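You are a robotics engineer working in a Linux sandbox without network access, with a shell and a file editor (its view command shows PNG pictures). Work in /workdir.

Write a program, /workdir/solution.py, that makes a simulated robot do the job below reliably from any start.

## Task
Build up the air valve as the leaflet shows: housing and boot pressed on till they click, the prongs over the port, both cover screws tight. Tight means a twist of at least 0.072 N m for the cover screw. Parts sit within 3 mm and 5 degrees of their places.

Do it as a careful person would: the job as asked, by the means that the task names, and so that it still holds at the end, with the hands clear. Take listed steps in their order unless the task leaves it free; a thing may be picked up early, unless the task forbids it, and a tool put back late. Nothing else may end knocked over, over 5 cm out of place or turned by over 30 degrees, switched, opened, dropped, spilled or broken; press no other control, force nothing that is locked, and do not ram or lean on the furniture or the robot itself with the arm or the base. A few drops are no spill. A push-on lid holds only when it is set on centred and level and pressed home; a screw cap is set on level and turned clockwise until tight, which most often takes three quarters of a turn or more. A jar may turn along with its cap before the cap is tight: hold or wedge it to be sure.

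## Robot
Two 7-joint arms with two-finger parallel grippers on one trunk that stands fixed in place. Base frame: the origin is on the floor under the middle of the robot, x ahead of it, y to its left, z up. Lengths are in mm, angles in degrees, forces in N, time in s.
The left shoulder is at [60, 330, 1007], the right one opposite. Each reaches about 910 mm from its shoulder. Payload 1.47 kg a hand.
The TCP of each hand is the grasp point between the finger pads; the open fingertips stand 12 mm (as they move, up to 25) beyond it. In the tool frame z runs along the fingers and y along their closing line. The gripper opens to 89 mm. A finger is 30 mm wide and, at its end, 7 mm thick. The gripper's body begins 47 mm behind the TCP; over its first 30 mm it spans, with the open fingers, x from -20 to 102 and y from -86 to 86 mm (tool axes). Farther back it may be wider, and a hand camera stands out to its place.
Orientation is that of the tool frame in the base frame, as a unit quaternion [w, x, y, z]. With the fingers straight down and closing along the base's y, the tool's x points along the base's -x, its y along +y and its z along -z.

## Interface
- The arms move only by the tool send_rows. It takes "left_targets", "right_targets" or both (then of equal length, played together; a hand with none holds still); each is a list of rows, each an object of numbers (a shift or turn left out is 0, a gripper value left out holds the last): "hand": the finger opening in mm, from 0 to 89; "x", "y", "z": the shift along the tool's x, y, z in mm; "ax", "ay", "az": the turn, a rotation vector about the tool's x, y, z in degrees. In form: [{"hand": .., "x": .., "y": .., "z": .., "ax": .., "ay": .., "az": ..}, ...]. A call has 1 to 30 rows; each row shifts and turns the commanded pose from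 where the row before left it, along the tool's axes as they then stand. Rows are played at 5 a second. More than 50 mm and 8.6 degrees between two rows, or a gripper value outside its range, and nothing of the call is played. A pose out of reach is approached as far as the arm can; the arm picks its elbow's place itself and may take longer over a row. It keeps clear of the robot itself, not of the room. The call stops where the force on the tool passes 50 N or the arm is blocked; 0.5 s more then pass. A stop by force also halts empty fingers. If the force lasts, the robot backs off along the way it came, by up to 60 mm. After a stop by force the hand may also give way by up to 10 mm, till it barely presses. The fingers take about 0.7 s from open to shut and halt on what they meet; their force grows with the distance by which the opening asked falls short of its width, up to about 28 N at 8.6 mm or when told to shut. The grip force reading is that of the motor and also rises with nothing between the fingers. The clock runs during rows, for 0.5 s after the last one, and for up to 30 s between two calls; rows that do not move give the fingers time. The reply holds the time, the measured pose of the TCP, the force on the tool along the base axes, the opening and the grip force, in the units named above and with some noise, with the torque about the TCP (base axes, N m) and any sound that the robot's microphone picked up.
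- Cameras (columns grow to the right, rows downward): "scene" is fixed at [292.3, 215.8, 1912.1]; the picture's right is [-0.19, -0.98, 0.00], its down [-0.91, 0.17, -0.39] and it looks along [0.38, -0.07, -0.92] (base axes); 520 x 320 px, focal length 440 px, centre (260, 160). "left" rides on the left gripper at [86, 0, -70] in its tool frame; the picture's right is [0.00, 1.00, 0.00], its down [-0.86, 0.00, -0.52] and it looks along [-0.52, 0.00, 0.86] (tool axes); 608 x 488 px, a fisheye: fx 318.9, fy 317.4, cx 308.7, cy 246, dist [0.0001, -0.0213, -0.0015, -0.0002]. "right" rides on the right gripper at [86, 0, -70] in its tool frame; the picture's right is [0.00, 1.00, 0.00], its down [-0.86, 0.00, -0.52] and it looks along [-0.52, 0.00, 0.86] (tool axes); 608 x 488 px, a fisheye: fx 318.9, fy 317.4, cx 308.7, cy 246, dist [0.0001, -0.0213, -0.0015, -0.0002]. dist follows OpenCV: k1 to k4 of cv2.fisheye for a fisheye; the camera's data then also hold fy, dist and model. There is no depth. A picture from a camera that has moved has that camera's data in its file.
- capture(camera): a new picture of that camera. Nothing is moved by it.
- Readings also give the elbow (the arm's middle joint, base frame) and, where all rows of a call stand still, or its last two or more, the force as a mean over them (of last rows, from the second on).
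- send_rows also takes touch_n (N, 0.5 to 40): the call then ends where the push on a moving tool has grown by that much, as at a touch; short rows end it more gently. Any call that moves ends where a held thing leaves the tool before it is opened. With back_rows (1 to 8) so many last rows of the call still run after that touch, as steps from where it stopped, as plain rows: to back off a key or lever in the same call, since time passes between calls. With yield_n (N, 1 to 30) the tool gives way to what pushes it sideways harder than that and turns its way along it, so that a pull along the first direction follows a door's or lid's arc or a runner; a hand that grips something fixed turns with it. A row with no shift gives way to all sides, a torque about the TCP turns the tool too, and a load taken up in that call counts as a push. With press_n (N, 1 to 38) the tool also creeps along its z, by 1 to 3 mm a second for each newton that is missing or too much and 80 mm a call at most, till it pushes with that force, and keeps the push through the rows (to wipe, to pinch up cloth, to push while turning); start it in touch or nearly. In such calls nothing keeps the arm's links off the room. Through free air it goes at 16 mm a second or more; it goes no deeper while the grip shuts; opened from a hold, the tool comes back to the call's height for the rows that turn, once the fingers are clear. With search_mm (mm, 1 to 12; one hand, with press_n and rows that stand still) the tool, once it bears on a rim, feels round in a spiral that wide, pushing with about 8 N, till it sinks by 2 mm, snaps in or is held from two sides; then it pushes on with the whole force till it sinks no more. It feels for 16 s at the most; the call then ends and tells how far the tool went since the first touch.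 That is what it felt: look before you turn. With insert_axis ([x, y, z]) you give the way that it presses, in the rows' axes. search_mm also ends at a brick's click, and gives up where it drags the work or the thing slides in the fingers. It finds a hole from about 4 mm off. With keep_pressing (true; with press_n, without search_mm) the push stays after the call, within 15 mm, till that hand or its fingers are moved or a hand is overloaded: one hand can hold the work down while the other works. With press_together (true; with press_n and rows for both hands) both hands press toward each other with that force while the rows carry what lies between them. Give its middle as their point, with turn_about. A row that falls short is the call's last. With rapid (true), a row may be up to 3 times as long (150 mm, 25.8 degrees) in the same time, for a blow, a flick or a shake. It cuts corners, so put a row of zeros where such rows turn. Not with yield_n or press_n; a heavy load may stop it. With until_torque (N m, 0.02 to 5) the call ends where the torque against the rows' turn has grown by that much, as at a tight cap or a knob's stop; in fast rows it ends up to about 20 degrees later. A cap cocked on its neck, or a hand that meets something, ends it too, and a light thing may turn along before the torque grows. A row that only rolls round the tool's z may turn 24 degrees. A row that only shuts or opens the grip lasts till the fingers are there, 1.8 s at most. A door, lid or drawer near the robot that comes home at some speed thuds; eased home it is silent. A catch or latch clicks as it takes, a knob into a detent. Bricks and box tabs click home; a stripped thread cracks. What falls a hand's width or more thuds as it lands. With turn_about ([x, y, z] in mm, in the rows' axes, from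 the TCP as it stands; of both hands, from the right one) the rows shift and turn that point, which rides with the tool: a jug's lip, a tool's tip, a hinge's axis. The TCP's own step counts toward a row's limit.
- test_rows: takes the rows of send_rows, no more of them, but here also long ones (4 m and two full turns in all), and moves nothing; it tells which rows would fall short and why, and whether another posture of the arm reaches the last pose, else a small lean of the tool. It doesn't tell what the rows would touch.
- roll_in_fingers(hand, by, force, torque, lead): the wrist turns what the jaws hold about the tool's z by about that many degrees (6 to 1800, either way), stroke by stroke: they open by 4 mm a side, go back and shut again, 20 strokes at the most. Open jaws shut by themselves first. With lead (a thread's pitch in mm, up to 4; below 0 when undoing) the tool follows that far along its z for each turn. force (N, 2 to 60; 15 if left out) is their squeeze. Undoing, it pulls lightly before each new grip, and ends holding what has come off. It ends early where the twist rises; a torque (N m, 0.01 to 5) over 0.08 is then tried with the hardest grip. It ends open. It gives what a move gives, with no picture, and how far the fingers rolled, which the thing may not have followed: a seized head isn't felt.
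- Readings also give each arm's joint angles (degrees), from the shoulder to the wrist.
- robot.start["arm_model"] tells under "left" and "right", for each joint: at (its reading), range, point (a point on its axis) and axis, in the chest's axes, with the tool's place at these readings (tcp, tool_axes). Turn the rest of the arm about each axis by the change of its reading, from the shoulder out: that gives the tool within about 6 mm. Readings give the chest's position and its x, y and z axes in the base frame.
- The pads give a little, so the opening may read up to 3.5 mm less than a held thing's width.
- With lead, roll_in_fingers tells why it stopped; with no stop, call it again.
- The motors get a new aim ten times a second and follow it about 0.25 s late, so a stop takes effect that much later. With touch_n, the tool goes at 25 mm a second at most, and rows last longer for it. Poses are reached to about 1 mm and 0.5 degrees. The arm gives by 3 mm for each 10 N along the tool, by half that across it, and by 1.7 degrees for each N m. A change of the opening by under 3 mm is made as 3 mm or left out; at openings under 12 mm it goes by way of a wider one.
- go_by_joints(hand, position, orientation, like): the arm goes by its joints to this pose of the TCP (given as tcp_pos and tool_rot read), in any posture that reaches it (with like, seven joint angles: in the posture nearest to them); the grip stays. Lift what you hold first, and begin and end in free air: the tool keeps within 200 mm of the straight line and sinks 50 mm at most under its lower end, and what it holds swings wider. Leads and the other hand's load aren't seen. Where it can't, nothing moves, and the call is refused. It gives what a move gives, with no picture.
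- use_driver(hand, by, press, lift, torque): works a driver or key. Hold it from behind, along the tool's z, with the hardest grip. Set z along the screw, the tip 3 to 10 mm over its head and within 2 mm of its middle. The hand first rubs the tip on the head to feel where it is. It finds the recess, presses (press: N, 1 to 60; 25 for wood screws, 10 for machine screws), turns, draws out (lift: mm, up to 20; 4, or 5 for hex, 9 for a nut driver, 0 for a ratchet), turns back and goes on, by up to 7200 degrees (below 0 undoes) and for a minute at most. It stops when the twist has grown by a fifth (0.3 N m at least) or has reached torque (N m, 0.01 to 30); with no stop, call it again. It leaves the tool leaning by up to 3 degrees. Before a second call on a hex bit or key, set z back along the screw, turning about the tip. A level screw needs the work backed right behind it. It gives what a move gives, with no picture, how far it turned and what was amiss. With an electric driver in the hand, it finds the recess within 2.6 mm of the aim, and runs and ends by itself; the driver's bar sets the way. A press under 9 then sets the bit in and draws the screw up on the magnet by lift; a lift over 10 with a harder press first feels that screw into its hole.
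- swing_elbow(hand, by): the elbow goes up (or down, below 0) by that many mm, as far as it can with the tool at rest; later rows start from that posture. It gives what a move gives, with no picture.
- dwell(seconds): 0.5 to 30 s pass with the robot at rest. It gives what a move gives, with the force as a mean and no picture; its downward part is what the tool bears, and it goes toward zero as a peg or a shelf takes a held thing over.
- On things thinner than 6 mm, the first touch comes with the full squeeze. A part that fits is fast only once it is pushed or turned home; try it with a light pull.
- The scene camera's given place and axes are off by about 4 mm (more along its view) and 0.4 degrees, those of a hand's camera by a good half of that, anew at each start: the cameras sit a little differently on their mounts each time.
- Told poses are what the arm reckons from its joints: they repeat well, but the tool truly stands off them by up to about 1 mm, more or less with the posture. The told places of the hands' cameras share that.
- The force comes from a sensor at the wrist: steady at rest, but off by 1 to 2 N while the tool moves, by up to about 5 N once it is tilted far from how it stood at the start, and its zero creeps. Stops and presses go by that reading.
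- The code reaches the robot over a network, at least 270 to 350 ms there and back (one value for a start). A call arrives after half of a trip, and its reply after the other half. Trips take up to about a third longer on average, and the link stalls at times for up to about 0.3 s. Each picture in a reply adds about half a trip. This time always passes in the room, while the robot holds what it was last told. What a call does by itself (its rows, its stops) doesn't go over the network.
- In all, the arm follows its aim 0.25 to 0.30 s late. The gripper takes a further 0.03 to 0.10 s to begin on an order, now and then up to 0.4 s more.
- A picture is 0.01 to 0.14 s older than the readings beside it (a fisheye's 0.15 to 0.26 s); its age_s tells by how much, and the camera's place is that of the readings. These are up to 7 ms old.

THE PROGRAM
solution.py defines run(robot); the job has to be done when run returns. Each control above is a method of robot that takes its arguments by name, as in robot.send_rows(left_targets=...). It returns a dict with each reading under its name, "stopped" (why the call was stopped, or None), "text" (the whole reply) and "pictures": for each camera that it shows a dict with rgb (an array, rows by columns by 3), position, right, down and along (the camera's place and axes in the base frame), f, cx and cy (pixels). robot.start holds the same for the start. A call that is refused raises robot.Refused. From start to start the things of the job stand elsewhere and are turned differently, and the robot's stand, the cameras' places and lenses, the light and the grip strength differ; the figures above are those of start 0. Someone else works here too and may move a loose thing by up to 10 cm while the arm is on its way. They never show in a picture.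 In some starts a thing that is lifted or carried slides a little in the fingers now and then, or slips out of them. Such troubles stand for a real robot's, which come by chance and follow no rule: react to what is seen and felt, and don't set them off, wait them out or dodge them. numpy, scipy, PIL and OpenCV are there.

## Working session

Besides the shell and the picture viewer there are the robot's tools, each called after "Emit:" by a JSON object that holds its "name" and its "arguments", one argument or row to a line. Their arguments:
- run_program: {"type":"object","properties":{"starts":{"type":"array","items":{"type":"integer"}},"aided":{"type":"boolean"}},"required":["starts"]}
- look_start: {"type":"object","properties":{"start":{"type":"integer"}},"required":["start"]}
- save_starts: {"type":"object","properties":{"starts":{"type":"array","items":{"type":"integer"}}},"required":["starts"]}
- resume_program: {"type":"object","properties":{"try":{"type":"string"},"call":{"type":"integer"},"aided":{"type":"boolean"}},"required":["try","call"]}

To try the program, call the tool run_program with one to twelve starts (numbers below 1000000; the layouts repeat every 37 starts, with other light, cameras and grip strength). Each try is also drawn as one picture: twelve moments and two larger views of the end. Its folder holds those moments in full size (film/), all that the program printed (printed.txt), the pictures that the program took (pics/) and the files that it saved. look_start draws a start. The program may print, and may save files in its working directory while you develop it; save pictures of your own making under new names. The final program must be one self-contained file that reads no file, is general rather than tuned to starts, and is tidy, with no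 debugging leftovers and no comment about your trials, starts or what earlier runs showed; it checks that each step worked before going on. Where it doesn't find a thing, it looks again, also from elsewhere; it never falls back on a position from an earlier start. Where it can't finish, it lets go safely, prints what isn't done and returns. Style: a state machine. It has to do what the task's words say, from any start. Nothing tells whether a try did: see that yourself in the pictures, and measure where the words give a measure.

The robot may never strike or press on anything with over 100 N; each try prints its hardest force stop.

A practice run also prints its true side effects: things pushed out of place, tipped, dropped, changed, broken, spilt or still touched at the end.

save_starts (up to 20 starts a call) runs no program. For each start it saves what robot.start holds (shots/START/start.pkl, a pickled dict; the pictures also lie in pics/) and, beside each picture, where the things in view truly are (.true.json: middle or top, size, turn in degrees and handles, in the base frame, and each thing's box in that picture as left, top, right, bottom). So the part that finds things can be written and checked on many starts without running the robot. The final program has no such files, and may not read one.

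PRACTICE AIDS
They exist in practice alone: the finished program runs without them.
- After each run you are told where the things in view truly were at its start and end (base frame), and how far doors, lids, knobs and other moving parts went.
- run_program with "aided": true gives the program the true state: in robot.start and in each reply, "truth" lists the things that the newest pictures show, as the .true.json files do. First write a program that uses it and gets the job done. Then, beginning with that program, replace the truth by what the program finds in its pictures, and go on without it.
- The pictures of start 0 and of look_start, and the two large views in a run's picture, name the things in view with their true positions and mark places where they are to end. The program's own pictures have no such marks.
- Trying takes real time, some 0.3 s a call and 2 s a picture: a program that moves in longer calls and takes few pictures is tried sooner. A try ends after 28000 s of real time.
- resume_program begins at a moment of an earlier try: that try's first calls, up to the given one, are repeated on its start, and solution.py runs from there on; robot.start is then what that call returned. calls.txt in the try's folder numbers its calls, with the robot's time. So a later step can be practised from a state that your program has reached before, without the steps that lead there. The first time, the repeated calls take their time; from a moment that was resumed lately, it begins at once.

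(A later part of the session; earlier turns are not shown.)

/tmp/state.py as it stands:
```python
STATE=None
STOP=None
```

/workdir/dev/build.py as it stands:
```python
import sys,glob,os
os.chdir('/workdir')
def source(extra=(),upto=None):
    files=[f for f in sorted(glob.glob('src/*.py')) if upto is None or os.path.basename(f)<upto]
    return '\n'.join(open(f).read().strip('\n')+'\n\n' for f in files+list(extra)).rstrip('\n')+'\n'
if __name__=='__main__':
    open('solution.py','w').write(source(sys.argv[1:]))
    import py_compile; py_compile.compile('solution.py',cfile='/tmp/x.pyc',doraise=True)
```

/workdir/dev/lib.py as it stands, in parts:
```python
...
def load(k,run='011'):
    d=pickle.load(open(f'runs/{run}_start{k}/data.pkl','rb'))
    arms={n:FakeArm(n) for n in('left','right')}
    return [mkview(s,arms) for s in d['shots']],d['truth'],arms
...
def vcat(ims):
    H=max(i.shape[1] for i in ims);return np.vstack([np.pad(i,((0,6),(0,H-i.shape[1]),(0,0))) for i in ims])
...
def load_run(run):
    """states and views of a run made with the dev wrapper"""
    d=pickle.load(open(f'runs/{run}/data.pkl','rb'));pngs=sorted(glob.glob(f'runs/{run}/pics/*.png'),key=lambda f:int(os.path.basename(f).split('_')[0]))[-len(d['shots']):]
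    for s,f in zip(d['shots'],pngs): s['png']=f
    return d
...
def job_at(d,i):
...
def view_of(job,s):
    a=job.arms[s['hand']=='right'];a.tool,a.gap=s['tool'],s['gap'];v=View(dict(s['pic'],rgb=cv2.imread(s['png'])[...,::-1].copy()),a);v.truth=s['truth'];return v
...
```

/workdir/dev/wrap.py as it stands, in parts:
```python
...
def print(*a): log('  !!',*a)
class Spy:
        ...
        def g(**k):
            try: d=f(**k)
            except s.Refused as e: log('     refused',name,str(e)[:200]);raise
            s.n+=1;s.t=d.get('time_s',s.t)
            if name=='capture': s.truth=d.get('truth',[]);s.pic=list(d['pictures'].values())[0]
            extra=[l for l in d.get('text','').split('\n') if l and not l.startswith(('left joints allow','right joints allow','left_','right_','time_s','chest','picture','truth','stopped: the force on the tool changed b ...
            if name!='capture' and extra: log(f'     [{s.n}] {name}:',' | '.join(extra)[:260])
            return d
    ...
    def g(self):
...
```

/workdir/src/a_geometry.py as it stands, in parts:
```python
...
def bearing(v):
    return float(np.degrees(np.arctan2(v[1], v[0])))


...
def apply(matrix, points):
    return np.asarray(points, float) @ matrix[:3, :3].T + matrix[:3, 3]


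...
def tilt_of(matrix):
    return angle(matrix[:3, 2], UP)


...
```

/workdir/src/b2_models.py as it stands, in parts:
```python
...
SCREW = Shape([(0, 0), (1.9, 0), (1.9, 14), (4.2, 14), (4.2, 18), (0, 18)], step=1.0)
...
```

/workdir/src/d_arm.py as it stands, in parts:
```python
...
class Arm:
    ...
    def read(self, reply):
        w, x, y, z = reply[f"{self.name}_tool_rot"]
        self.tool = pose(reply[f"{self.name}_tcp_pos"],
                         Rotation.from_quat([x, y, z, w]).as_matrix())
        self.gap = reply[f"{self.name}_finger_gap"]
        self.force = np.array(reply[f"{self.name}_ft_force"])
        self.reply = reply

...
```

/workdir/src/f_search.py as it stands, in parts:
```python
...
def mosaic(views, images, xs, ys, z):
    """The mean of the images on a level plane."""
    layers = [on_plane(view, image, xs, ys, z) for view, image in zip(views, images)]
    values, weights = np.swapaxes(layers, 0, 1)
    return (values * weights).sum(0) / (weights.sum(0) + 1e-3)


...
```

```bash
cd /workdir; cat src/f_search.py
```

```text
# ---------------------------------------------------------------------------- finding the parts

# Mean and spread of (log red/green, log blue/green, log brightness), relative to the table.
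COLOURS = {"table": ((0, 0, 0), (0.025, 0.035, 0.5)),
           "board": ((0.03, -0.09, 0.25), (0.03, 0.06, 0.5)),
           "steel": ((-0.095, 0.135, 0.45), (0.035, 0.045, 0.5)),
           "rubber": ((-0.1, 0.15, -0.5), (0.035, 0.05, 0.4)),
           "brown": ((0.02, 0.14, -0.6), (0.06, 0.05, 0.4)),
           "brass": ((0.08, -0.49, 0.1), (0.06, 0.12, 0.6)),
           "red": ((0.55, 0.02, -0.2), (0.17, 0.08, 0.7)),
           "green": ((-0.42, -0.07, -0.4), (0.13, 0.08, 0.7)),
           "blue": ((-0.5, 0.5, -0.3), (0.15, 0.15, 0.7))}
GREYS = {"steel", "rubber", "brown"}        # light and shade turn these into one another


def classify(view, board):
    """Gives the view, for every colour, the chance that each pixel has it."""
    red, green, blue = np.moveaxis(np.log(view.image + 2), 2, 0)
    features = np.dstack([red - green, blue - green, (red + green + blue) / 3])
    wood = lattice(span(*BENCH[:2], 9), span(*BENCH[2:], 9), [-6])
    on_board = (abs(wood[:, :2]) < [105, 360]).all(1)
    pixels = view.project(apply(board, wood))
    samples = view.sample(features, pixels[None])[0] - np.outer(on_board, COLOURS["board"][0])
    shown = view.shows(pixels)
    samples = samples[shown] if shown.any() else samples
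    miss = np.linalg.norm((samples - np.median(samples, axis=0))[:, :2], axis=1)
    features -= np.median(samples[miss <= np.percentile(miss, 65)], axis=0)
    likelihood = {}
    for name, (mean, spread) in COLOURS.items():
        distance = np.square((features - np.float32(mean)) / np.float32(spread)).sum(2)
        likelihood[name] = (1 + distance / 6) ** -4.5 / float(np.prod(spread))
    total = sum(likelihood.values())
    view.colours = {name: value / total for name, value in likelihood.items()}
    view.yellowness = -features[..., 1] * (view.colours["table"] + view.colours["board"])
    border = apply(board, at_height(walk(rectangle(*BENCH), 10)[0], TABLE_TOP - BOARD_TOP))
    view.bench = cv2.fillPoly(np.zeros_like(view.open),
                              [np.round(view.project(border)).astype(np.int32)], 1) * view.open
    return view


def on_plane(view, image, xs, ys, z):
    """The image laid on a level plane, and how much each cell of that counts."""
    points = lattice(xs, ys, [z]).reshape(len(xs), len(ys), 3)
    pixels, sight = view.project(points), view.camera[:3, 3] - points
    weight = 1e4 * sight[..., 2] ** 2 / np.sum(sight ** 2, -1) ** 2
    return view.sample(image, pixels), (weight * view.shows(pixels)).astype(np.float32)


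def mosaic(views, images, xs, ys, z):
    """The mean of the images on a level plane."""
    layers = [on_plane(view, image, xs, ys, z) for view, image in zip(views, images)]
    values, weights = np.swapaxes(layers, 0, 1)
    return (values * weights).sum(0) / (weights.sum(0) + 1e-3)


def find_board(views):
    """The rough pose of the board, from its colour and the blue plate in its middle."""
    xs, ys = np.arange(300, 950, 4.0), np.arange(-650, 650, 4.0)
    wood = mosaic(views, [view.yellowness for view in views], xs, ys, BOARD_TOP) / 0.09
    plate = mosaic(views, [view.colours["blue"] for view in views], xs, ys, BOARD_TOP)
    cells = lattice(np.arange(-200, 201, 4.0), np.arange(-420, 421, 4.0), [0])
    best = (-np.inf, None)
    for yaw in range(-24, 25, 2):
        x, y, _ = abs(cells @ turn(yaw * UP)).T.reshape(3, 101, 211)
        rim = np.maximum(x - 105, y - 360)
        outline = np.where(abs(rim) < 25, -np.clip(rim / 4, -1, 1), 0).astype(np.float32)
        middle = ((x < 52) & (y < 72)).astype(np.float32)
        outline[outline < 0] *= outline[outline > 0].sum() / -outline[outline < 0].sum()
        score = (cv2.filter2D(wood, -1, outline, borderType=cv2.BORDER_CONSTANT)
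                 + cv2.filter2D(plate, -1, middle, borderType=cv2.BORDER_CONSTANT))
        i, j = np.unravel_index(score.argmax(), score.shape)
        if score[i, j] > best[0]:
            best = (score[i, j], pose([xs[i], ys[j], BOARD_TOP], turn(yaw * UP)))
    return best[1]


def cover_up(view, mask, cloud):
    """Clears the pixels of the mask that the cloud of points covers."""
    column, row = np.round(view.project(cloud)).astype(int).T
    inside = (column >= 0) & (column < mask.shape[1]) & (row >= 0) & (row < mask.shape[0])
    covered = np.zeros(mask.shape, np.uint8)
    covered[row[inside], column[inside]] = 1
    scale = view.focal[0] / np.linalg.norm(cloud.mean(0) - view.camera[:3, 3])
    mask[cv2.dilate(covered, disc(int(np.ceil(1.6 * scale)))) > 0] = 0


def stances(shape, tilts, yaws, step=None):
    """Poses of a shape with its centre over the origin and its lowest point at height 0."""
    found = []
    for tilt, yaw in itertools.product(tilts, yaws):
        apart = 360 if tilt % 180 == 0 else step or (15 if 60 < tilt < 100 else 30)
        for direction in range(0, 360, apart):
            rotation = turn(tilt * heading(direction)) @ turn(yaw * UP)
            x, y, _ = rotation @ shape.centre
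            found.append(pose([-x, -y, -(shape.skin @ rotation[2]).min()], rotation))
    return found


@dataclass
class Sighting:
    place: np.ndarray
    fill: float                 # how much of the part's colour is in its silhouette; 1 is usual
    sharpness: float = 0.0      # how well its edges show; 1 is usual
    unsupported: float = 0.0    # how far it would hang in the air or sink into the bench

    @property
    def convincing(self):
        return self.fill > 0.3 and self.sharpness > 0.6 and self.merit > 1.8

    @property
    def merit(self):
        return (min(self.fill, 1.5) + 2 * min(self.sharpness, 1.5)
                - 0.2 * np.clip(self.unsupported - 1, 0, 5))


class Finder:
    """Looks for a part in some views, leaving out what is known to be something else."""

    def __init__(self, part, views, relief, clouds):
        self.part, self.shape, self.views, self.relief = part, part.shape, views, relief
        self.cell = max(0.7, self.shape.radius / 24)
        self.half = int((1.6 * self.shape.radius + 12) / self.cell)
        self.skin = self.shape.skin[::1 + len(self.shape.skin) // 5000]
        self.masks = [view.bench.copy() for view in views]
        for view, mask in zip(views, self.masks):
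            for cloud in clouds:
                cover_up(view, mask, cloud)
        colours = set(part.colours) | (GREYS if GREYS & set(part.colours) else set())
        self.evidence = [mask * (sum(view.colours[name] for name in colours)
                                 / np.float32(0.5 * part.solidity) - 1)
                         for view, mask in zip(views, self.masks)]

    def spots(self, xs, ys, count):
        """The places where most of the part's colours are gathered."""
        z = BOARD_TOP + min(self.shape.height / 2, 28) - 6
        size, share = 0.6 * min(self.shape.radius, 45), 1.0
        for name in self.part.colours:
            images = [view.colours[name] * mask for view, mask in zip(self.views, self.masks)]
            share *= cv2.GaussianBlur(mosaic(self.views, images, xs, ys, z), (0, 0),
                                      size / (xs[1] - xs[0])) ** (1 / len(self.part.colours))
        peaks = np.argwhere((share == ndimage.maximum_filter(share, 3)) & (share > 0.03))
        spots = []
        for i, j in sorted(peaks, key=lambda cell: -share[tuple(cell)]):
            spot = np.array([xs[i], ys[j], z])
            if all(np.linalg.norm((spot - other)[:2]) > max(10, size)
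                   for other in spots + self.part.ruled_out):
                spots.append(spot)
        return spots[:count]

    def best_views(self, point, count=4):
        """The indices of the views that show this place best."""
        near = point + np.vstack([np.eye(3), -np.eye(3)]) * min(self.shape.radius, 30)
        worth = []
        for view in self.views:
            sight = view.camera[:3, 3] - point
            worth.append(view.unhidden(near + 8 * UP, [(self.relief, np.eye(4))]).mean() ** 2
                         * sight[2] ** 2 / (sight @ sight) ** 2)
        return [i for i in np.argsort(worth)[::-1][:count] if worth[i] > 0.08 * max(worth)]

    def patches(self, spot, slide):
        """For each good view: the eye's offset, the evidence round the spot, and its weight."""
        steps = np.arange(-self.half - slide, self.half + slide + 1) * self.cell
        for i in self.best_views(spot):
            evidence, weight = on_plane(self.views[i], self.evidence[i], spot[0] + steps,
                                        spot[1] + steps, spot[2])
            yield self.views[i].camera[:3, 3] - spot, evidence * weight, weight.mean()

    def silhouette(self, place, spot, eye):
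        points = apply(place, self.skin) - spot
        shadow = eye[:2] + (points[:, :2] - eye[:2]) * eye[2] / (eye[2] - points[:, 2:])
        cells = np.clip(shadow / self.cell + self.half + 0.5, 0, 2 * self.half).astype(int)
        image = np.zeros((2 * self.half + 1,) * 2, np.float32)
        image[cells[:, 0], cells[:, 1]] = 1
        size = 2 * int(0.65 * self.shape.step / self.cell + 1) + 1
        return cv2.morphologyEx(image, cv2.MORPH_CLOSE, np.ones((size, size), np.uint8))

    def match(self, spot, poses, reach):
        """Shifts each pose by up to `reach`, to where its silhouette holds most of the colour."""
        slide = int(reach / self.cell)
        scores, usual = np.zeros((len(poses), 2 * slide + 1, 2 * slide + 1)), 1e-9
        for eye, evidence, weight in self.patches(spot, slide):
            silhouettes = [self.silhouette(place, spot, eye) for place in poses]
            scores += [cv2.matchTemplate(evidence, s, cv2.TM_CCORR) for s in silhouettes]
            usual += np.sum(silhouettes) / len(poses) * weight
        found = []
        for score, place in zip(scores, poses):
            i, j = np.unravel_index(score.argmax(), score.shape)
            shift = self.cell * np.array([i - slide, j - slide, 0])
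            found.append(Sighting(shifted(place, shift), score[i, j] / usual))
        return sorted(found, key=lambda sighting: -sighting.fill)

    def fill(self, place):
        """The colour inside the silhouette, less the same colour just outside of it."""
        spot, total, usual = apply(place, self.shape.centre), 0.0, 1e-9
        for eye, evidence, weight in self.patches(spot, 0):
            inside = self.silhouette(place, spot, eye)
            near, far = (cv2.dilate(inside, disc(int(r / self.cell + 1))) for r in (1.5, 5))
            total += np.sum(evidence * inside - np.maximum(evidence, 0) * (far - near))
            usual += inside.sum() * weight
        return total / usual

    def refine(self, place, doubt=(4, 4, 1, 12, 12, 12)):
        """Fits the edges from this guess."""
        views = [self.views[i] for i in self.best_views(apply(place, self.shape.centre))]
        if not views:
            return Sighting(place, 0.0)
        place, support = fit(self.shape, place, views, doubt, [(self.relief, np.eye(4))])
        sharpness = borne_out(support) / self.part.sharpness
        above, below = (self.relief.clearance(place, self.skin, margin) for margin in (2, -2))
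        return Sighting(place, self.fill(place), sharpness, max(above, -below))

    def settle(self, sighting):
        """The part at rest on a level surface, if the pictures agree with that."""
        place, centre = sighting.place, apply(sighting.place, self.shape.centre)
        rest = min((*self.part.rests.values(), 0, 180), key=lambda tilt: abs(tilt - tilt_of(place)))
        if abs(rest - tilt_of(place)) > 13:
            return sighting
        place = turned(place, unit(np.cross(UP, place[:3, 2])) * (rest - tilt_of(place)), centre)
        lowest = apply(place, self.shape.skin)[:, 2].min()
        floor = min(self.floors(centre), key=lambda z: abs(z - lowest))
        settled = self.refine(raised(place, floor - lowest), (2, 2, 0.02, 0.05, 0.05, 6))
        return settled if settled.merit > sighting.merit - 0.25 else sighting

    def floors(self, spot):
        around = spot + lattice(*[span(-1, 1, 0.1) * self.shape.radius] * 2, [0])
        ground = self.relief.height(around)
        return [z for z in (TABLE_TOP, BOARD_TOP, RAIL_TOP)
                if (abs(ground - z) < 1.5).any()] or [BOARD_TOP]

    def examine(self, spot, tries=3):
        """The best explanation of a spot as this part."""
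        def ranked(at, tilts, yaws, reach):
            return self.match(at, [shifted(stance, [at[0], at[1], z]) for z in self.floors(at)
                                   for stance in stances(self.shape, tilts, yaws)], reach)

        yaws, reach = [0], 5 + 0.6 * self.shape.radius
        if not self.shape.round:
            first = ranked(spot, [0], range(0, 360, 8), reach)[0]
            if first.fill < -0.2:
                return first
            spot = np.append(apply(first.place, self.shape.centre)[:2], spot[2])
            yaws, reach = bearing(first.place[:3, 0]) + np.array([-6, 0, 6]), 12
        sightings, guesses = ranked(spot, self.part.tilts, yaws, reach), []
        if sightings[0].fill < 0.1:
            return sightings[0]
        for tilt in self.part.tilts:
            guesses.append(next(s for s in sightings if abs(tilt_of(s.place) - tilt) < 1))
        for sighting in sightings:
            if len(guesses) < len(self.part.tilts) + tries and all(
                    angle(sighting.place[:3, 2], guess.place[:3, 2]) > 11 for guess in guesses):
                guesses.append(sighting)
        refined = [self.refine(guess.place) for guess in guesses
                   if guess is guesses[0] or guess.fill > sightings[0].fill - 0.4]
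        return self.settle(max(refined, key=lambda sighting: sighting.merit))

    def search(self, xs, ys, tries=1):
        """The best sighting of the part in an area."""
        best = Sighting(None, 0.0)
        for spot in self.spots(xs, ys, 6):
            best = max(best, self.examine(spot, tries), key=lambda sighting: sighting.merit)
            if best.fill > 0.6 and best.sharpness > 1.1:
                break
        return best
```

```bash
cd /workdir; cat dev/wrap.py dev/mk.py dev/lib.py dev/lg.sh dev/ed.py dev/t_plan.py; ls dev
```

```text
# ---- dev wrapper
import pickle,base64,time,traceback,builtins
np.set_printoptions(precision=1,suppress=True,linewidth=200)
def log(*a):
    with open('log.txt','a') as f: builtins.print(*a,file=f)
def print(*a): log('  !!',*a)
class Spy:
    def __init__(s,robot,n0=0):
        s.r=robot;s.start=robot.start;s.Refused=robot.Refused;s.n=n0;s.truth=[];s.t=robot.start.get('time_s',0);s.shots=[];s.pic=None
    def __getattr__(s,name):
        f=getattr(s.r,name)
        def g(**k):
            try: d=f(**k)
            except s.Refused as e: log('     refused',name,str(e)[:200]);raise
            s.n+=1;s.t=d.get('time_s',s.t)
            if name=='capture': s.truth=d.get('truth',[]);s.pic=list(d['pictures'].values())[0]
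            extra=[l for l in d.get('text','').split('\n') if l and not l.startswith(('left joints allow','right joints allow','left_','right_','time_s','chest','picture','truth','stopped: the force on the tool changed by as much')) and 'changed by as much as was asked' not in l]
            if name!='capture' and extra: log(f'     [{s.n}] {name}:',' | '.join(extra)[:260])
            return d
        return g
J=None
def vs_truth(part,place):
    ts=[t for t in J.robot.truth if t['name'].endswith(part.name)]
    if not ts or place is None: return ''
    c=apply(place,part.shape.centre);t=min(ts,key=lambda t:np.linalg.norm(t['centre']-c))
    return f"TRUE-me {t['centre']-c} tilt {t.get('tilt')}/{tilt_of(place):.0f}"+('' if part.shape.round else f" yaw {t['yaw']}/{bearing(place[:3,0]):.1f}")
def snapshot():
    sc=J.scene;names=[a.name for a in J.arms]
    pl=J.plan and dict(J.plan.__dict__,arm=J.plan.arm.name,site=J.plan.site.__dict__)
    return dict(n=J.robot.n,arms=[(a.mount,a.zoom,a.aim) for a in J.arms],arm=J.arm.name,plan=pl,surveys=J.surveys,start={k:J.robot.start[k] for k in('arm_model','chest position')},
        scene=sc and dict(valve=sc.valve,cloth=sc.cloth[::1+len(sc.cloth)//1500].astype(np.float32),things=[{k:v for k,v in t.__dict__.items() if k in KEEP} for t in sc.things],tight=[sc.parts.index(p) for p in J.tight]))
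KEEP=('place','fitted','setbacks','ruled_out','shunned','clicked')
def restore(job,st):
    for a,m in zip(job.arms,st['arms']): a.mount,a.zoom,a.aim=m
    job.arm=job.arms[st['arm']=='right'];job.surveys=st['surveys']
    if st['scene']:
        sc=job.scene=Scene(st['scene']['valve']);sc.cloth=st['scene']['cloth']
        for t,d in zip(sc.things,st['scene']['things']): t.__dict__.update(d)
        job.tight=[sc.parts[i] for i in st['scene']['tight']]
    if st['plan']: job.plan=Plan(**dict(st['plan'],arm=job.arms[st['plan']['arm']=='right'],site=Site(**st['plan']['site'])))
STATES=[];CUR=[None]
def wrap_state(name):
    f=getattr(Job,name)
    def g(self):
        CUR[0]=name;STATES.append(dict(snapshot(),state=name));pickle.dump(dict(states=STATES,shots=J.robot.shots),open('data.pkl','wb'))
        p=self.scene and self.part;t0=time.process_time()
        log(f"#{len(STATES)-1} {name.upper()} {p.name if p else ''} call {J.robot.n} t {J.robot.t:.0f}")
        if STOP and STOP(self,name): return State.DONE
        r=f(self);sc=self.scene
        if name=='orient': log('   valve',sc.valve[:3,3],round(bearing(sc.valve[:3,0]),2),[(a.mount[:3,3],turn_of(a.mount)) for a in self.arms])
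        if name=='survey': log('   ',' '.join(f"{t.name.split()[-1]}{'-' if t.place is None else (apply(t.place,t.shape.centre)-sc.board[:3,3])[:2].round().astype(int)}t{0 if t.place is None else tilt_of(t.place):.0f}" for t in sc.things if not t.fitted),'cloth',len(sc.cloth))
        if name in('locate','verify') and p.place is not None: log('   at',p.place[:3,3]-(sc.board if name=='locate' else sc.valve)[:3,3],f'tilt {tilt_of(p.place):.1f}',vs_truth(p,p.place))
        if time.process_time()-t0>25: log('   cpu',round(time.process_time()-t0))
        return r
    setattr(Job,name,g)
for _s in State:
    if _s is not State.DONE: wrap_state(_s.name.lower())
def after(owner,name):
    def deco(h):
        f=owner[name] if isinstance(owner,dict) else getattr(owner,name)
        def g(*a,**k):
            r=f(*a,**k);h(r,*a,**k);return r
        if isinstance(owner,dict): owner[name]=g
        else: setattr(owner,name,g)
    return deco
@after(Arm,'look')
def _(v,A):
    J.robot.shots.append(dict(n=J.robot.n,state=len(STATES)-1,name=CUR[0],pic={k:x for k,x in J.robot.pic.items() if k!='rgb'},tool=A.tool,gap=A.gap,hand=A.name,truth=J.robot.truth,hold=J.plan and J.plan.hold))
@after(Arm,'feel')
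def _(r,A,goal,*a,**k): log('   feel',r,'tool-goal',(A.tool-goal)[:3,3],'F',A.force,'gap',A.gap)
@after(Arm,'press')
def _(r,A,f): log('   press',f,r,'z',A.tool[2,3],A.force)
@after(Arm,'roll')
def _(r,A,by,*a,**k):
    if k: log('   roll',by,k,r,A.gap,A.reply[A.name+'_ft_torque'])
@after(Planner,'plan')
def _(pl,P,*a,**k):
    if pl: log(f"   {'seat' if pl.final else 'RELAY'}({pl.arm.name[0]} s{P.part.sites.index(pl.site)} tau{angle(pl.hold[:3,2],-UP):.0f} pt{angle(pl.pick[:3,2],-UP):.0f} tw{twist_of(pl.pick):.0f}>{twist_of(pl.target):.0f} o{pl.opening-pl.site.width:.0f} c{pl.cost:.1f})"+('' if pl.final else f" ->t{tilt_of(pl.goal):.0f} {pl.goal[:2,3]-J.scene.board[:2,3]}"))
@after(Finder,'examine')
def _(s,F,*a,**k):
    if CUR[0]!='survey': log(f'   examine {F.part.name} f{s.fill:.2f} s{s.sharpness:.2f} u{s.unsupported:.1f} t{tilt_of(s.place):.0f}')
@after(Finder,'refine')
def _(s,F,place,*a,**k):
    if CUR[0]=='pick': log(f'   refine {len(F.views)} f{s.fill:.2f} s{s.sharpness:.2f} d',(s.place-place)[:3,3])
@after(globals(),'pose_in_hand')
def _(h,shape,hold,view,*a,**k): log('   in hand gap',view.gap,'d',apply(h,shape.centre)-apply(hold,shape.centre),turn_of(h@inverse(hold)),vs_truth(J.part,view.tool@h))
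@after(globals(),'calibrate')
def _(r,shape,place,views): log('   calibrate d',(r[0]-place)[:3,3],round(borne_out(r[1]),2))
@after(globals(),'fit')
def _(r,shape,guess,*a,**k):
    if CUR[0]=='verify': log(f'   fit d',(r[0]-guess)[:3,3],'tilt',round(tilt_of(r[0]),1),'q',round(borne_out(r[1]),2),len(r[1]))
def run(robot):
    global J
    st=STATE and pickle.loads(base64.b64decode(STATE))
    if st: robot.start=dict(st['start'],**robot.start)
    J=Job(Spy(robot,st['n'] if st else 0))
    if st:
        restore(J,st);first=State[st['state'].upper()];_o=J.orient
        def once():
            del J.orient;return first
        J.orient=once
    try: J.run()
    except Exception: log(traceback.format_exc());raise
    finally: pickle.dump(dict(states=STATES,shots=J.robot.shots),open('data.pkl','wb'));log('END t',J.robot.t,'calls',J.robot.n)
"""mk.py [rundir stateindex] [--stop 'expr']: build solution.py with the dev wrapper"""
import sys,pickle,base64,subprocess,os
os.chdir('/workdir');a=sys.argv[1:];stop='None'
if '--stop' in a: i=a.index('--stop');stop='lambda job,name: '+a[i+1];a=a[:i]+a[i+2:]
state='None'
if a:
    st=pickle.load(open(f'{a[0]}/data.pkl','rb'))['states'][int(a[1])]
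    if len(a)>2: st['state']=a[2]
    state=repr(base64.b64encode(pickle.dumps(st)).decode());print('resume at call',st['n'],st['state'])
open('/tmp/state.py','w').write(f'STATE={state}\nSTOP={stop}\n')
subprocess.run(['python3','dev/build.py','/tmp/state.py','dev/wrap.py'],check=True)
import sys,pickle,time,glob,os
sys.path.insert(0,'/workdir/dev')
os.chdir('/workdir')
for _f in sorted(glob.glob('src/*.py')): exec(compile(open(_f).read(),_f,'exec'))
import vt
from vt import tile
np.set_printoptions(precision=2,suppress=True,linewidth=170)
class FakeArm:
    def __init__(s,name): s.name=name;s.mount=np.eye(4);s.zoom=1.0
def mkview(s,arms):
    a=arms[s['hand']];a.tool=s['tool'];a.gap=s['gap'];v=View(s['pic'],a);v.name=s.get('name');v.truth=s.get('truth');return v
def load(k,run='011'):
    d=pickle.load(open(f'runs/{run}_start{k}/data.pkl','rb'))
    arms={n:FakeArm(n) for n in('left','right')}
    return [mkview(s,arms) for s in d['shots']],d['truth'],arms
def vcrop(v,c,half,n=300,gamma=.65,draw=(),others=()):
    cam=v.camera;c=np.array(c,float);a=unit(c-cam[:3,3]);r=unit(cam[:3,0]-a*(a@cam[:3,0]));d=np.cross(a,r)
    g=(np.arange(n)-n/2+.5)*2*half/n
    uv=v.project(c+g[None,:,None]*r+g[:,None,None]*d)
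    im=cv2.remap(v.rgb,uv,None,cv2.INTER_CUBIC)[...,::-1];im=(255*(im/255.)**gamma).astype(np.uint8).copy()
    for sh,pl in draw:
        e=Edges(v,sh,pl,[o for o in list(others)+list(draw) if o[0] is not sh or o[1] is not pl],3);W=apply(pl,e.points)-cam[:3,3]
        if not len(W): continue
        q=e.match(pl,1.0)[2]
        W=W*(np.linalg.norm(c-cam[:3,3])/(W@a))[:,None]
        for w,s in zip(W,q):
            cv2.circle(im,(int((w@r/half/2*n+n/2-.5)*8),int((w@d/half/2*n+n/2-.5)*8)),7,(0,255,0) if s>.4 else (0,0,255),-1,cv2.LINE_AA,3)
    return im
def ortho(v,place,z,half,n,c=(0,0)):
    g=(np.arange(n)-n/2+.5)*2*half/n
    P=np.stack([c[0]-g[:,None]+0*g[None],c[1]-g[None]+0*g[:,None],z+0*g[None]*g[:,None]],-1)
    uv=v.project(apply(place,P));return cv2.remap(v.rgb,uv,None,cv2.INTER_CUBIC)[...,::-1].astype(np.float32),v.shows(uv)
def gridded(im,half,step=10,gamma=.65,c=(0,0)):
    im=(255*(np.clip(im,0,255)/255.)**gamma).astype(np.uint8).copy();n=len(im)
    G=np.arange(-(half//step)*step,half+1,step)
    for a in G:
        for b in G: cv2.circle(im,(int((n/2-.5-b*n/2/half)*8),int((n/2-.5-a*n/2/half)*8)),8+8*int(a==0 or b==0),(0,255,0),-1,cv2.LINE_AA,3)
    return im
NAMES={'inlet spring':'INLET_SPRING','piston spring':'PISTON_SPRING','inlet poppet':'POPPET','fibre gasket':'GASKET','valve piston':'PISTON','rubber buffer':'BUFFER','thrust ring':'RING','plunger':'PLUNGER','dust boot':'BOOT','cover screw':'SCREW','piston housing':'HOUSING','top cover':'COVER'}
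STARTS=(1,4,5,16,20,32)

def calibrated(k,run='011'):
    V,T,arms=load(k,run)
    B=np.array([t for t in T if t['name']=='valve board'][0]['centre'])
    pl,q=calibrate(FLANGE,pose(B+[5,0,97.5]),[v for v in V if v.name=='body'])
    return V,T,arms,pl,B
def pairs(V):
    L=[v for v in V if v.truth];return [(L[i].truth,L[i:i+2]) for i in range(0,len(L),2)]
def truth_guesses(t):
    sh=globals()[NAMES[t['name']]];out=[]
    for h in ([0] if t['tilt']==0 else range(0,360,30)):
        R=turn(heading(h)*t['tilt'])@turn(UP*(t['yaw']+90)*(not sh.round))
        out.append(pose(np.array(t['centre'])-R@sh.centre,R))
    return sh,out
def truth_fit(t,vs):
    sh,G=truth_guesses(t)
    R=[fit(sh,g,vs,doubt=(3,3,3,1,1,5) if t['tilt']==0 else (3,3,3,15,15,15),blurs=BLURS[2:]) for g in G]
    p,q=max(R,key=lambda r:r[1].mean());return sh,p,q
def rzmap(items,rmax,z0,z1,res=.25,occl=True):
    rs=np.arange(res*4,rmax,res);zs=np.arange(z1,z0,-res);acc=np.zeros((len(zs),len(rs)));cnt=acc.copy()
    for v,sh,p in items:
        for th in np.arange(0,360,9):
            o=heading(th);P=rs[None,:,None]*o+zs[:,None,None]*UP
            W=apply(p,P);uv=v.project(W);t=unit(v.project(W+.3*(p[:3,:3]@np.cross(UP,o)))-uv);n=t[...,::-1]*[1,-1]
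            dx,dy=[v.sample(s,uv,cv2.INTER_CUBIC) for s in v.slopes]
            g=np.linalg.norm(dx*n[...,:1]+dy*n[...,1:],axis=-1)/(v.sample(v.image,uv).mean(-1)+20)
            ok=v.shows(uv);acc+=np.sqrt(g)*ok;cnt+=ok
    return acc/np.maximum(cnt,1),rs,zs
def rzimg(m,rs,zs,sh,S=3):
    m=m-cv2.GaussianBlur(m,(0,0),8)*.7
    im=np.clip((m-np.percentile(m,5))/(m.max()-np.percentile(m,5)),0,1);im=cv2.applyColorMap((im*255).astype(np.uint8),cv2.COLORMAP_INFERNO)
    im=cv2.resize(im,None,fx=S,fy=S,interpolation=cv2.INTER_CUBIC);res=rs[1]-rs[0]
    f=lambda r,z:(int(((r-rs[0])/res+.5)*S),int(((zs[0]-z)/res+.5)*S))
    if len(sh.profile): cv2.polylines(im,[np.array([f(*q) for q in sh.profile])],True,(0,255,0),1)
    for r in range(0,int(rs[-1]),5): cv2.putText(im,str(r),(f(r,0)[0],12),0,.4,(255,255,255));cv2.line(im,(f(r,0)[0],0),(f(r,0)[0],20),(255,255,255))
    for z in range(int(zs[-1])//5*5,int(zs[0]),5): cv2.putText(im,str(z),(0,f(0,z)[1]),0,.4,(255,255,255));cv2.line(im,(0,f(0,z)[1]),(20,f(0,z)[1]),(255,255,255))
    return im
def hcat(ims):
    H=max(i.shape[0] for i in ims);return np.hstack([np.pad(i,((0,H-i.shape[0]),(0,6),(0,0))) for i in ims])
def vcat(ims):
    H=max(i.shape[1] for i in ims);return np.vstack([np.pad(i,((0,6),(0,H-i.shape[1]),(0,0))) for i in ims])
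def cached(k):
    D=pickle.load(open('dev/fits.pkl','rb'))[k];V,T,arms=load(k)
    for n,a in arms.items(): a.mount,a.zoom=D['arms'][n]
    return V,T,arms,D['valve'],D['B'],D['P']
def load_run(run):
    """states and views of a run made with the dev wrapper"""
    d=pickle.load(open(f'runs/{run}/data.pkl','rb'));pngs=sorted(glob.glob(f'runs/{run}/pics/*.png'),key=lambda f:int(os.path.basename(f).split('_')[0]))[-len(d['shots']):]
    for s,f in zip(d['shots'],pngs): s['png']=f
    return d
class FR:
    start=pickle.load(open('shots/0/start.pkl','rb'));Refused=RuntimeError
def job_at(d,i):
    st=d['states'][i];job=Job(FR)
    for a,m in zip(job.arms,st['arms']): a.mount,a.zoom,a.aim=m;a.tool=a.aim
    job.arm=job.arms[st['arm']=='right']
    if st['scene']:
        sc=job.scene=Scene(st['scene']['valve']);sc.cloth=st['scene']['cloth']
        for t,x in zip(sc.things,st['scene']['things']): t.__dict__.update(x)
        job.tight=[sc.parts[i] for i in st['scene']['tight']]
    if st['plan']: job.plan=Plan(**dict(st['plan'],arm=job.arms[st['plan']['arm']=='right'],site=Site(**{k:v for k,v in st['plan']['site'].items() if k in Site.__dataclass_fields__})))
    return job
def view_of(job,s):
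    a=job.arms[s['hand']=='right'];a.tool,a.gap=s['tool'],s['gap'];v=View(dict(s['pic'],rgb=cv2.imread(s['png'])[...,::-1].copy()),a);v.truth=s['truth'];return v
def true_of(s,name,near):
    ts=[t for t in s['truth'] if t['name']==name];return min(ts,key=lambda t:np.linalg.norm(t['centre']-near)) if ts else None
#!/bin/bash
# usage: lg.sh runs/NNN_startS [from-pattern] [width]
grep -v 'changed by as much as was asked' $1/log.txt | sed -E 's/; the commanded pose is now the measured one//' | sed -n "/${2:-ORIENT}/,\$p" | cut -c1-${3:-170}
def sub(path, a, b):
    path=path if '/' in path else __import__('glob').glob(f'/workdir/src/{path}*')[0]
    s=open(path).read(); assert s.count(a)==1, (path,s.count(a),a); open(path,'w').write(s.replace(a,b,1))
def between(path, a, b, new):
    path=path if '/' in path else __import__('glob').glob(f'/workdir/src/{path}*')[0]
    s=open(path).read(); i=s.index(a); j=s.index(b,i+1) if b else len(s); open(path,'w').write(s[:i]+new+s[j:])
exec(open('/workdir/dev/lib.py').read())
import json
class FR:
    start=pickle.load(open('shots/0/start.pkl','rb'))
ARMS=[Arm(FR,'left'),Arm(FR,'right')]
def layout(s,rng):
    d={}
    for c in ['scene','left','right']:
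        for t in json.load(open(f'shots/{s}/pics/000_{c}.true.json'))['things']: d[(t['name'],tuple(t['centre']))]=t
    T=list(d.values());g=[t for t in T if t['name']=='fibre gasket'][0];B=np.append(np.array(g['centre'][:2])+[55,-315],752.)
    board=pose(B);valve=board@FLANGE_ON_BOARD;fixed=[apply(board,BOARD.skin),apply(valve,BODY.skin)];r0=Relief(board,fixed)
    parts=parts_in_order();used=[]
    for p in parts:
        ts=[t for t in T if t['name']==p.name and not any(t is u for u in used)]
        if not ts: t=dict(centre=B+[-140,rng.uniform(-250,0),-9],tilt=80,yaw=0)
        else: t=ts[0];used.append(t)
        G=[]
        tilt=80.7 if p.shape is SCREW and abs(t['tilt']-80)<3 else t['tilt']
        for h in([0] if tilt%180==0 else rng.permutation(np.arange(0,360,10))):
            if tilt==90 and abs(wrap(2*(h-t['yaw']-90)))>10: continue
            R=turn(heading(h)*tilt)@turn(UP*(t['yaw']+90)*(not p.shape.round));g=pose(np.array(t['centre'])-R@p.shape.centre,R)
            if tilt in(0,80.7,90,180):
                lo=apply(g,p.shape.skin)[:,2].min();g=raised(g,min((740,752,760),key=lambda z:abs(z-lo))-lo)
            G.append(g)
        p.place=min(G,key=lambda g:round(abs(r0.clearance(g,p.shape.skin,0))/1.5))
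    fixed.append(apply(pose(B+[-75,-327,2.5],turn([-86,0,0])),DRIVER.skin))
    return board,valve,fixed,parts
if __name__=='__main__':
  for s in [int(a) for a in sys.argv[1:]]:
    board,valve,fixed,parts=layout(s,np.random.default_rng(s));o=f'{s} B{board[:2,3]} '
    for p in parts:
        seat=valve@pose(p.seat);relief=Relief(board,fixed+[q.cloud for q in parts if q is not p]);t0=time.time();o+=f"\n   {p.name:14s} t{tilt_of(p.place):.0f} {p.place[:2,3]-board[:2,3]}"
        for i in range(4):
            pl=Planner(p,seat,relief,ARMS).plan()
            if not pl: o+=' NONE';break
            o+=f" {'seat' if pl.final else 'RELAY'}({pl.arm.name[0]} s{p.sites.index(pl.site)} tau{angle(pl.hold[:3,2],-UP):.0f} pt{angle(pl.pick[:3,2],-UP):.0f} tw{twist_of(pl.pick):.0f}>{twist_of(pl.target):.0f} o{pl.opening-pl.site.width:.0f} c{pl.cost:.1f}"+(')' if pl.final else f" ->t{tilt_of(pl.goal):.0f} {pl.goal[:2,3]-board[:2,3]})")
            if pl.final: break
            tl=tilt_of(pl.goal);ft=p.rests[min(p.rests,key=lambda r:abs(r-tl))];c=apply(pl.goal,p.shape.centre);lo=apply(pl.goal,p.shape.skin)[:,2].min()
            g=turned(pl.goal,unit(np.cross(UP,pl.goal[:3,2]))*(ft-tl),c);p.place=raised(g,lo-apply(g,p.shape.skin)[:,2].min())
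        o+=f' {time.time()-t0:.1f}s';p.place=seat
    print(o,flush=True)
base0.py
build.py
checks.py
collect.py
dims.py
e1.py
ed.py
expbase.py
fits.pkl
lg.sh
lib.py
mk.py
mk.sh
t_close.py
t_hand.py
t_plan.py
t_search.py
t_search2.py
truths.py
vt.py
wrap.py
```

```bash
cd /workdir; python3 - <<'E'
import json
for s in range(37):
    d={}
    for c in ['scene','left','right']:
        for t in json.load(open(f'shots/{s}/pics/000_{c}.true.json'))['things']: d[(t['name'],tuple(t['centre']))]=t
    T=list(d.values());g=[t for t in T if t['name']=='fibre gasket'][0];B=[g['centre'][0]+55,g['centre'][1]-315]
    o=f'{s} B{B} '
    for t in T:
        if 'leaflet' in t['name']: o+=f" L({t['centre'][0]-B[0]},{t['centre'][1]-B[1]},{t['centre'][2]}) sz{t.get('size')} yaw{t.get('yaw')}"
    for t in T:
        if 'screw'==t['name'][-5:]: o+=f" S({t['centre'][0]-B[0]},{t['centre'][1]-B[1]},t{t['tilt']})"
    print(o)
print(set(t['name'] for t in T))
E
```

```text
0 B[695.0, 130.0]  S(-110.0,-68.0,t80)
1 B[645.0, 80.0]  S(-77.0,-87.0,t80)
2 B[695.0, 130.0]  S(-135.0,146.0,t80)
3 B[645.0, 80.0] 
4 B[645.0, -20.0]  S(-110.0,5.0,t21)
5 B[595.0, 130.0] 
6 B[545.0, -70.0]  S(-138.0,-175.0,t80)
7 B[595.0, 30.0]  S(-130.0,-95.0,t80)
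8 B[545.0, -20.0]  S(-141.0,-211.0,t80)
9 B[645.0, -70.0]  S(-78.0,-53.0,t80)
10 B[595.0, 30.0] 
11 B[595.0, -70.0]  S(-119.0,-96.0,t80)
12 B[595.0, 30.0] 
13 B[595.0, -20.0] 
14 B[695.0, 80.0] 
15 B[695.0, 130.0] 
16 B[645.0, -70.0]  S(-126.0,-104.0,t80) S(-140.0,-38.0,t80)
17 B[595.0, -20.0] 
18 B[645.0, 30.0] 
19 B[545.0, -70.0] 
20 B[545.0, 30.0]  S(137.0,-277.0,t80)
21 B[645.0, -20.0]  S(-130.0,-144.0,t80)
22 B[645.0, 30.0]  S(86.0,-11.0,t80)
23 B[695.0, 80.0]  S(-39.0,-99.0,t80)
24 B[595.0, 130.0]  S(-147.0,-132.0,t79)
25 B[695.0, -20.0] 
26 B[595.0, -70.0]  S(-142.0,-36.0,t80) S(-134.0,5.0,t80)
27 B[695.0, -20.0] 
28 B[695.0, 80.0]  S(-116.0,-125.0,t80)
29 B[645.0, 30.0]  S(-124.0,-38.0,t80)
30 B[645.0, -20.0] 
31 B[595.0, -20.0]  S(-152.0,-15.0,t80) S(-141.0,-94.0,t80)
32 B[695.0, -20.0]  S(-117.0,-67.0,t180)
33 B[545.0, 30.0] 
34 B[645.0, -70.0] 
35 B[595.0, 30.0] 
36 B[645.0, 130.0]  S(-35.0,-94.0,t79)
{'rubber buffer', 'inlet poppet', 'piston spring', 'plunger', 'cover screw', 'valve board', 'top cover', 'valve piston', 'fibre gasket', 'mounted air valve', 'inlet spring', 'thrust ring', 'dust boot', 'piston housing', 'cross screwdriver'}
```

View /workdir/start0/pics/000_scene.png

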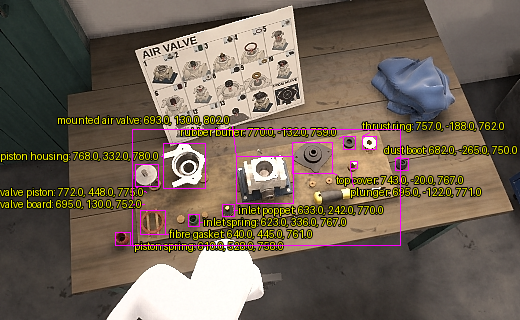

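```bash
cd /workdir; cat > /tmp/a.py <<'E'
exec(open('/workdir/dev/lib.py').read())
ims=[]
for run,i in (('032_start3',61),('032_start12',57),('032_start13',60),('032_start35',49)):
    d=load_run(run);job=job_at(d,i);sc=job.scene
    print(run,sc.board[:3,3],[ (apply(p.place,SCREW.centre)-sc.board[:3,3],round(tilt_of(p.place)),round(bearing(p.place[:3,2])),p.fitted) for p in sc.parts if p.shape is SCREW and p.place is not None])
    sv=[s for s in d['shots'] if s['name']=='survey'][:8]
    V=[view_of(job,s) for s in sv]
    B=sc.board[:3,3]
    xs=B[0]+np.arange(260,-200,-1.);ys=B[1]+np.arange(500,-560,-1.)
    im=np.dstack([mosaic(V,[v.image[...,c] for v in V],xs,ys,740) for c in (2,1,0)])
    im=(255*(np.clip(im,0,255)/255)**.7).astype(np.uint8).copy()
    for x in (100,150,175,200): cv2.line(im,(0,260-x),(1060,260-x),(0,255,0),1) if x in(175,) else None
    ims.append(im[:330])
cv2.imwrite('v/a.png',vcat(ims))
E
OMP_NUM_THREADS=1 python3 /tmp/a.py
```

```text
032_start3 [645.2   80.15 752.  ] [(array([146.81, -19.65,  -8.66]), 81, -106, False), (array([ 135.68, -101.77,   -9.26]), 75, -86, False)]
032_start12 [595.28  29.77 752.  ] [(array([ 142.31, -261.95,   -8.66]), 81, 145, False), (array([-143.87,   11.32,   -8.67]), 81, -111, False)]
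032_start13 [594.93 -20.02 752.  ] [(array([  7.64,  46.66, 152.17]), 1, -132, True), (array([148.03,  11.02,  -8.68]), 81, -69, False)]
032_start35 [595.04  30.6  752.  ] [(array([133.01,  -6.97,  -7.97]), 77, -13, False), (array([111.89,  77.34,  -9.51]), 70, -116, False)]
```

View /workdir/v/a.png

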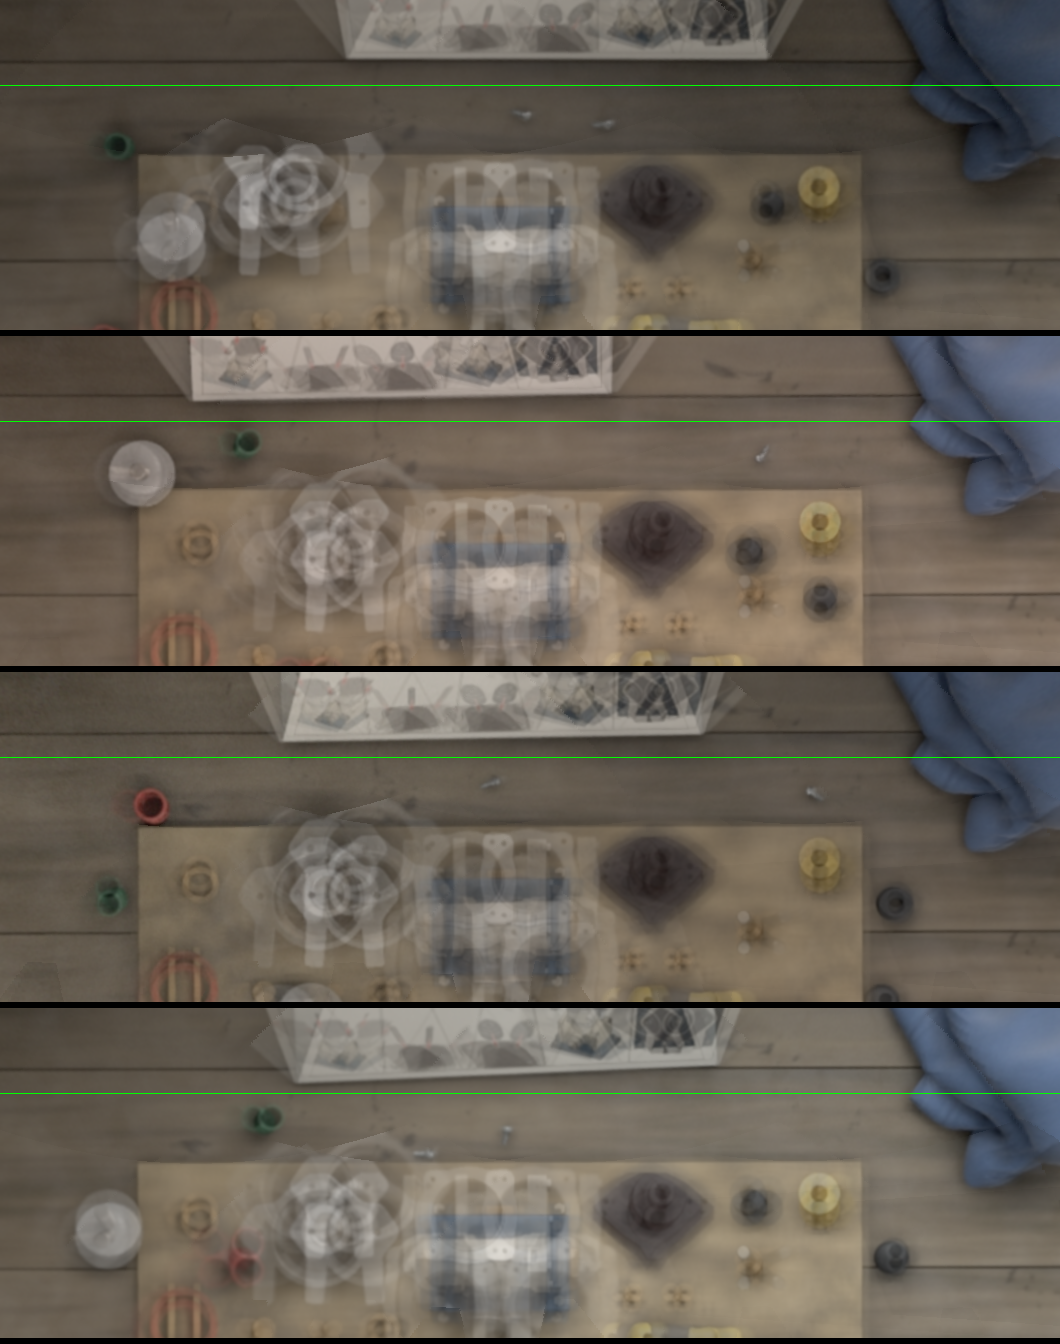

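```bash
cd /workdir; python3 dev/mk.py --stop 'name in ("locate","recover")'
```

```text
(no output)
```

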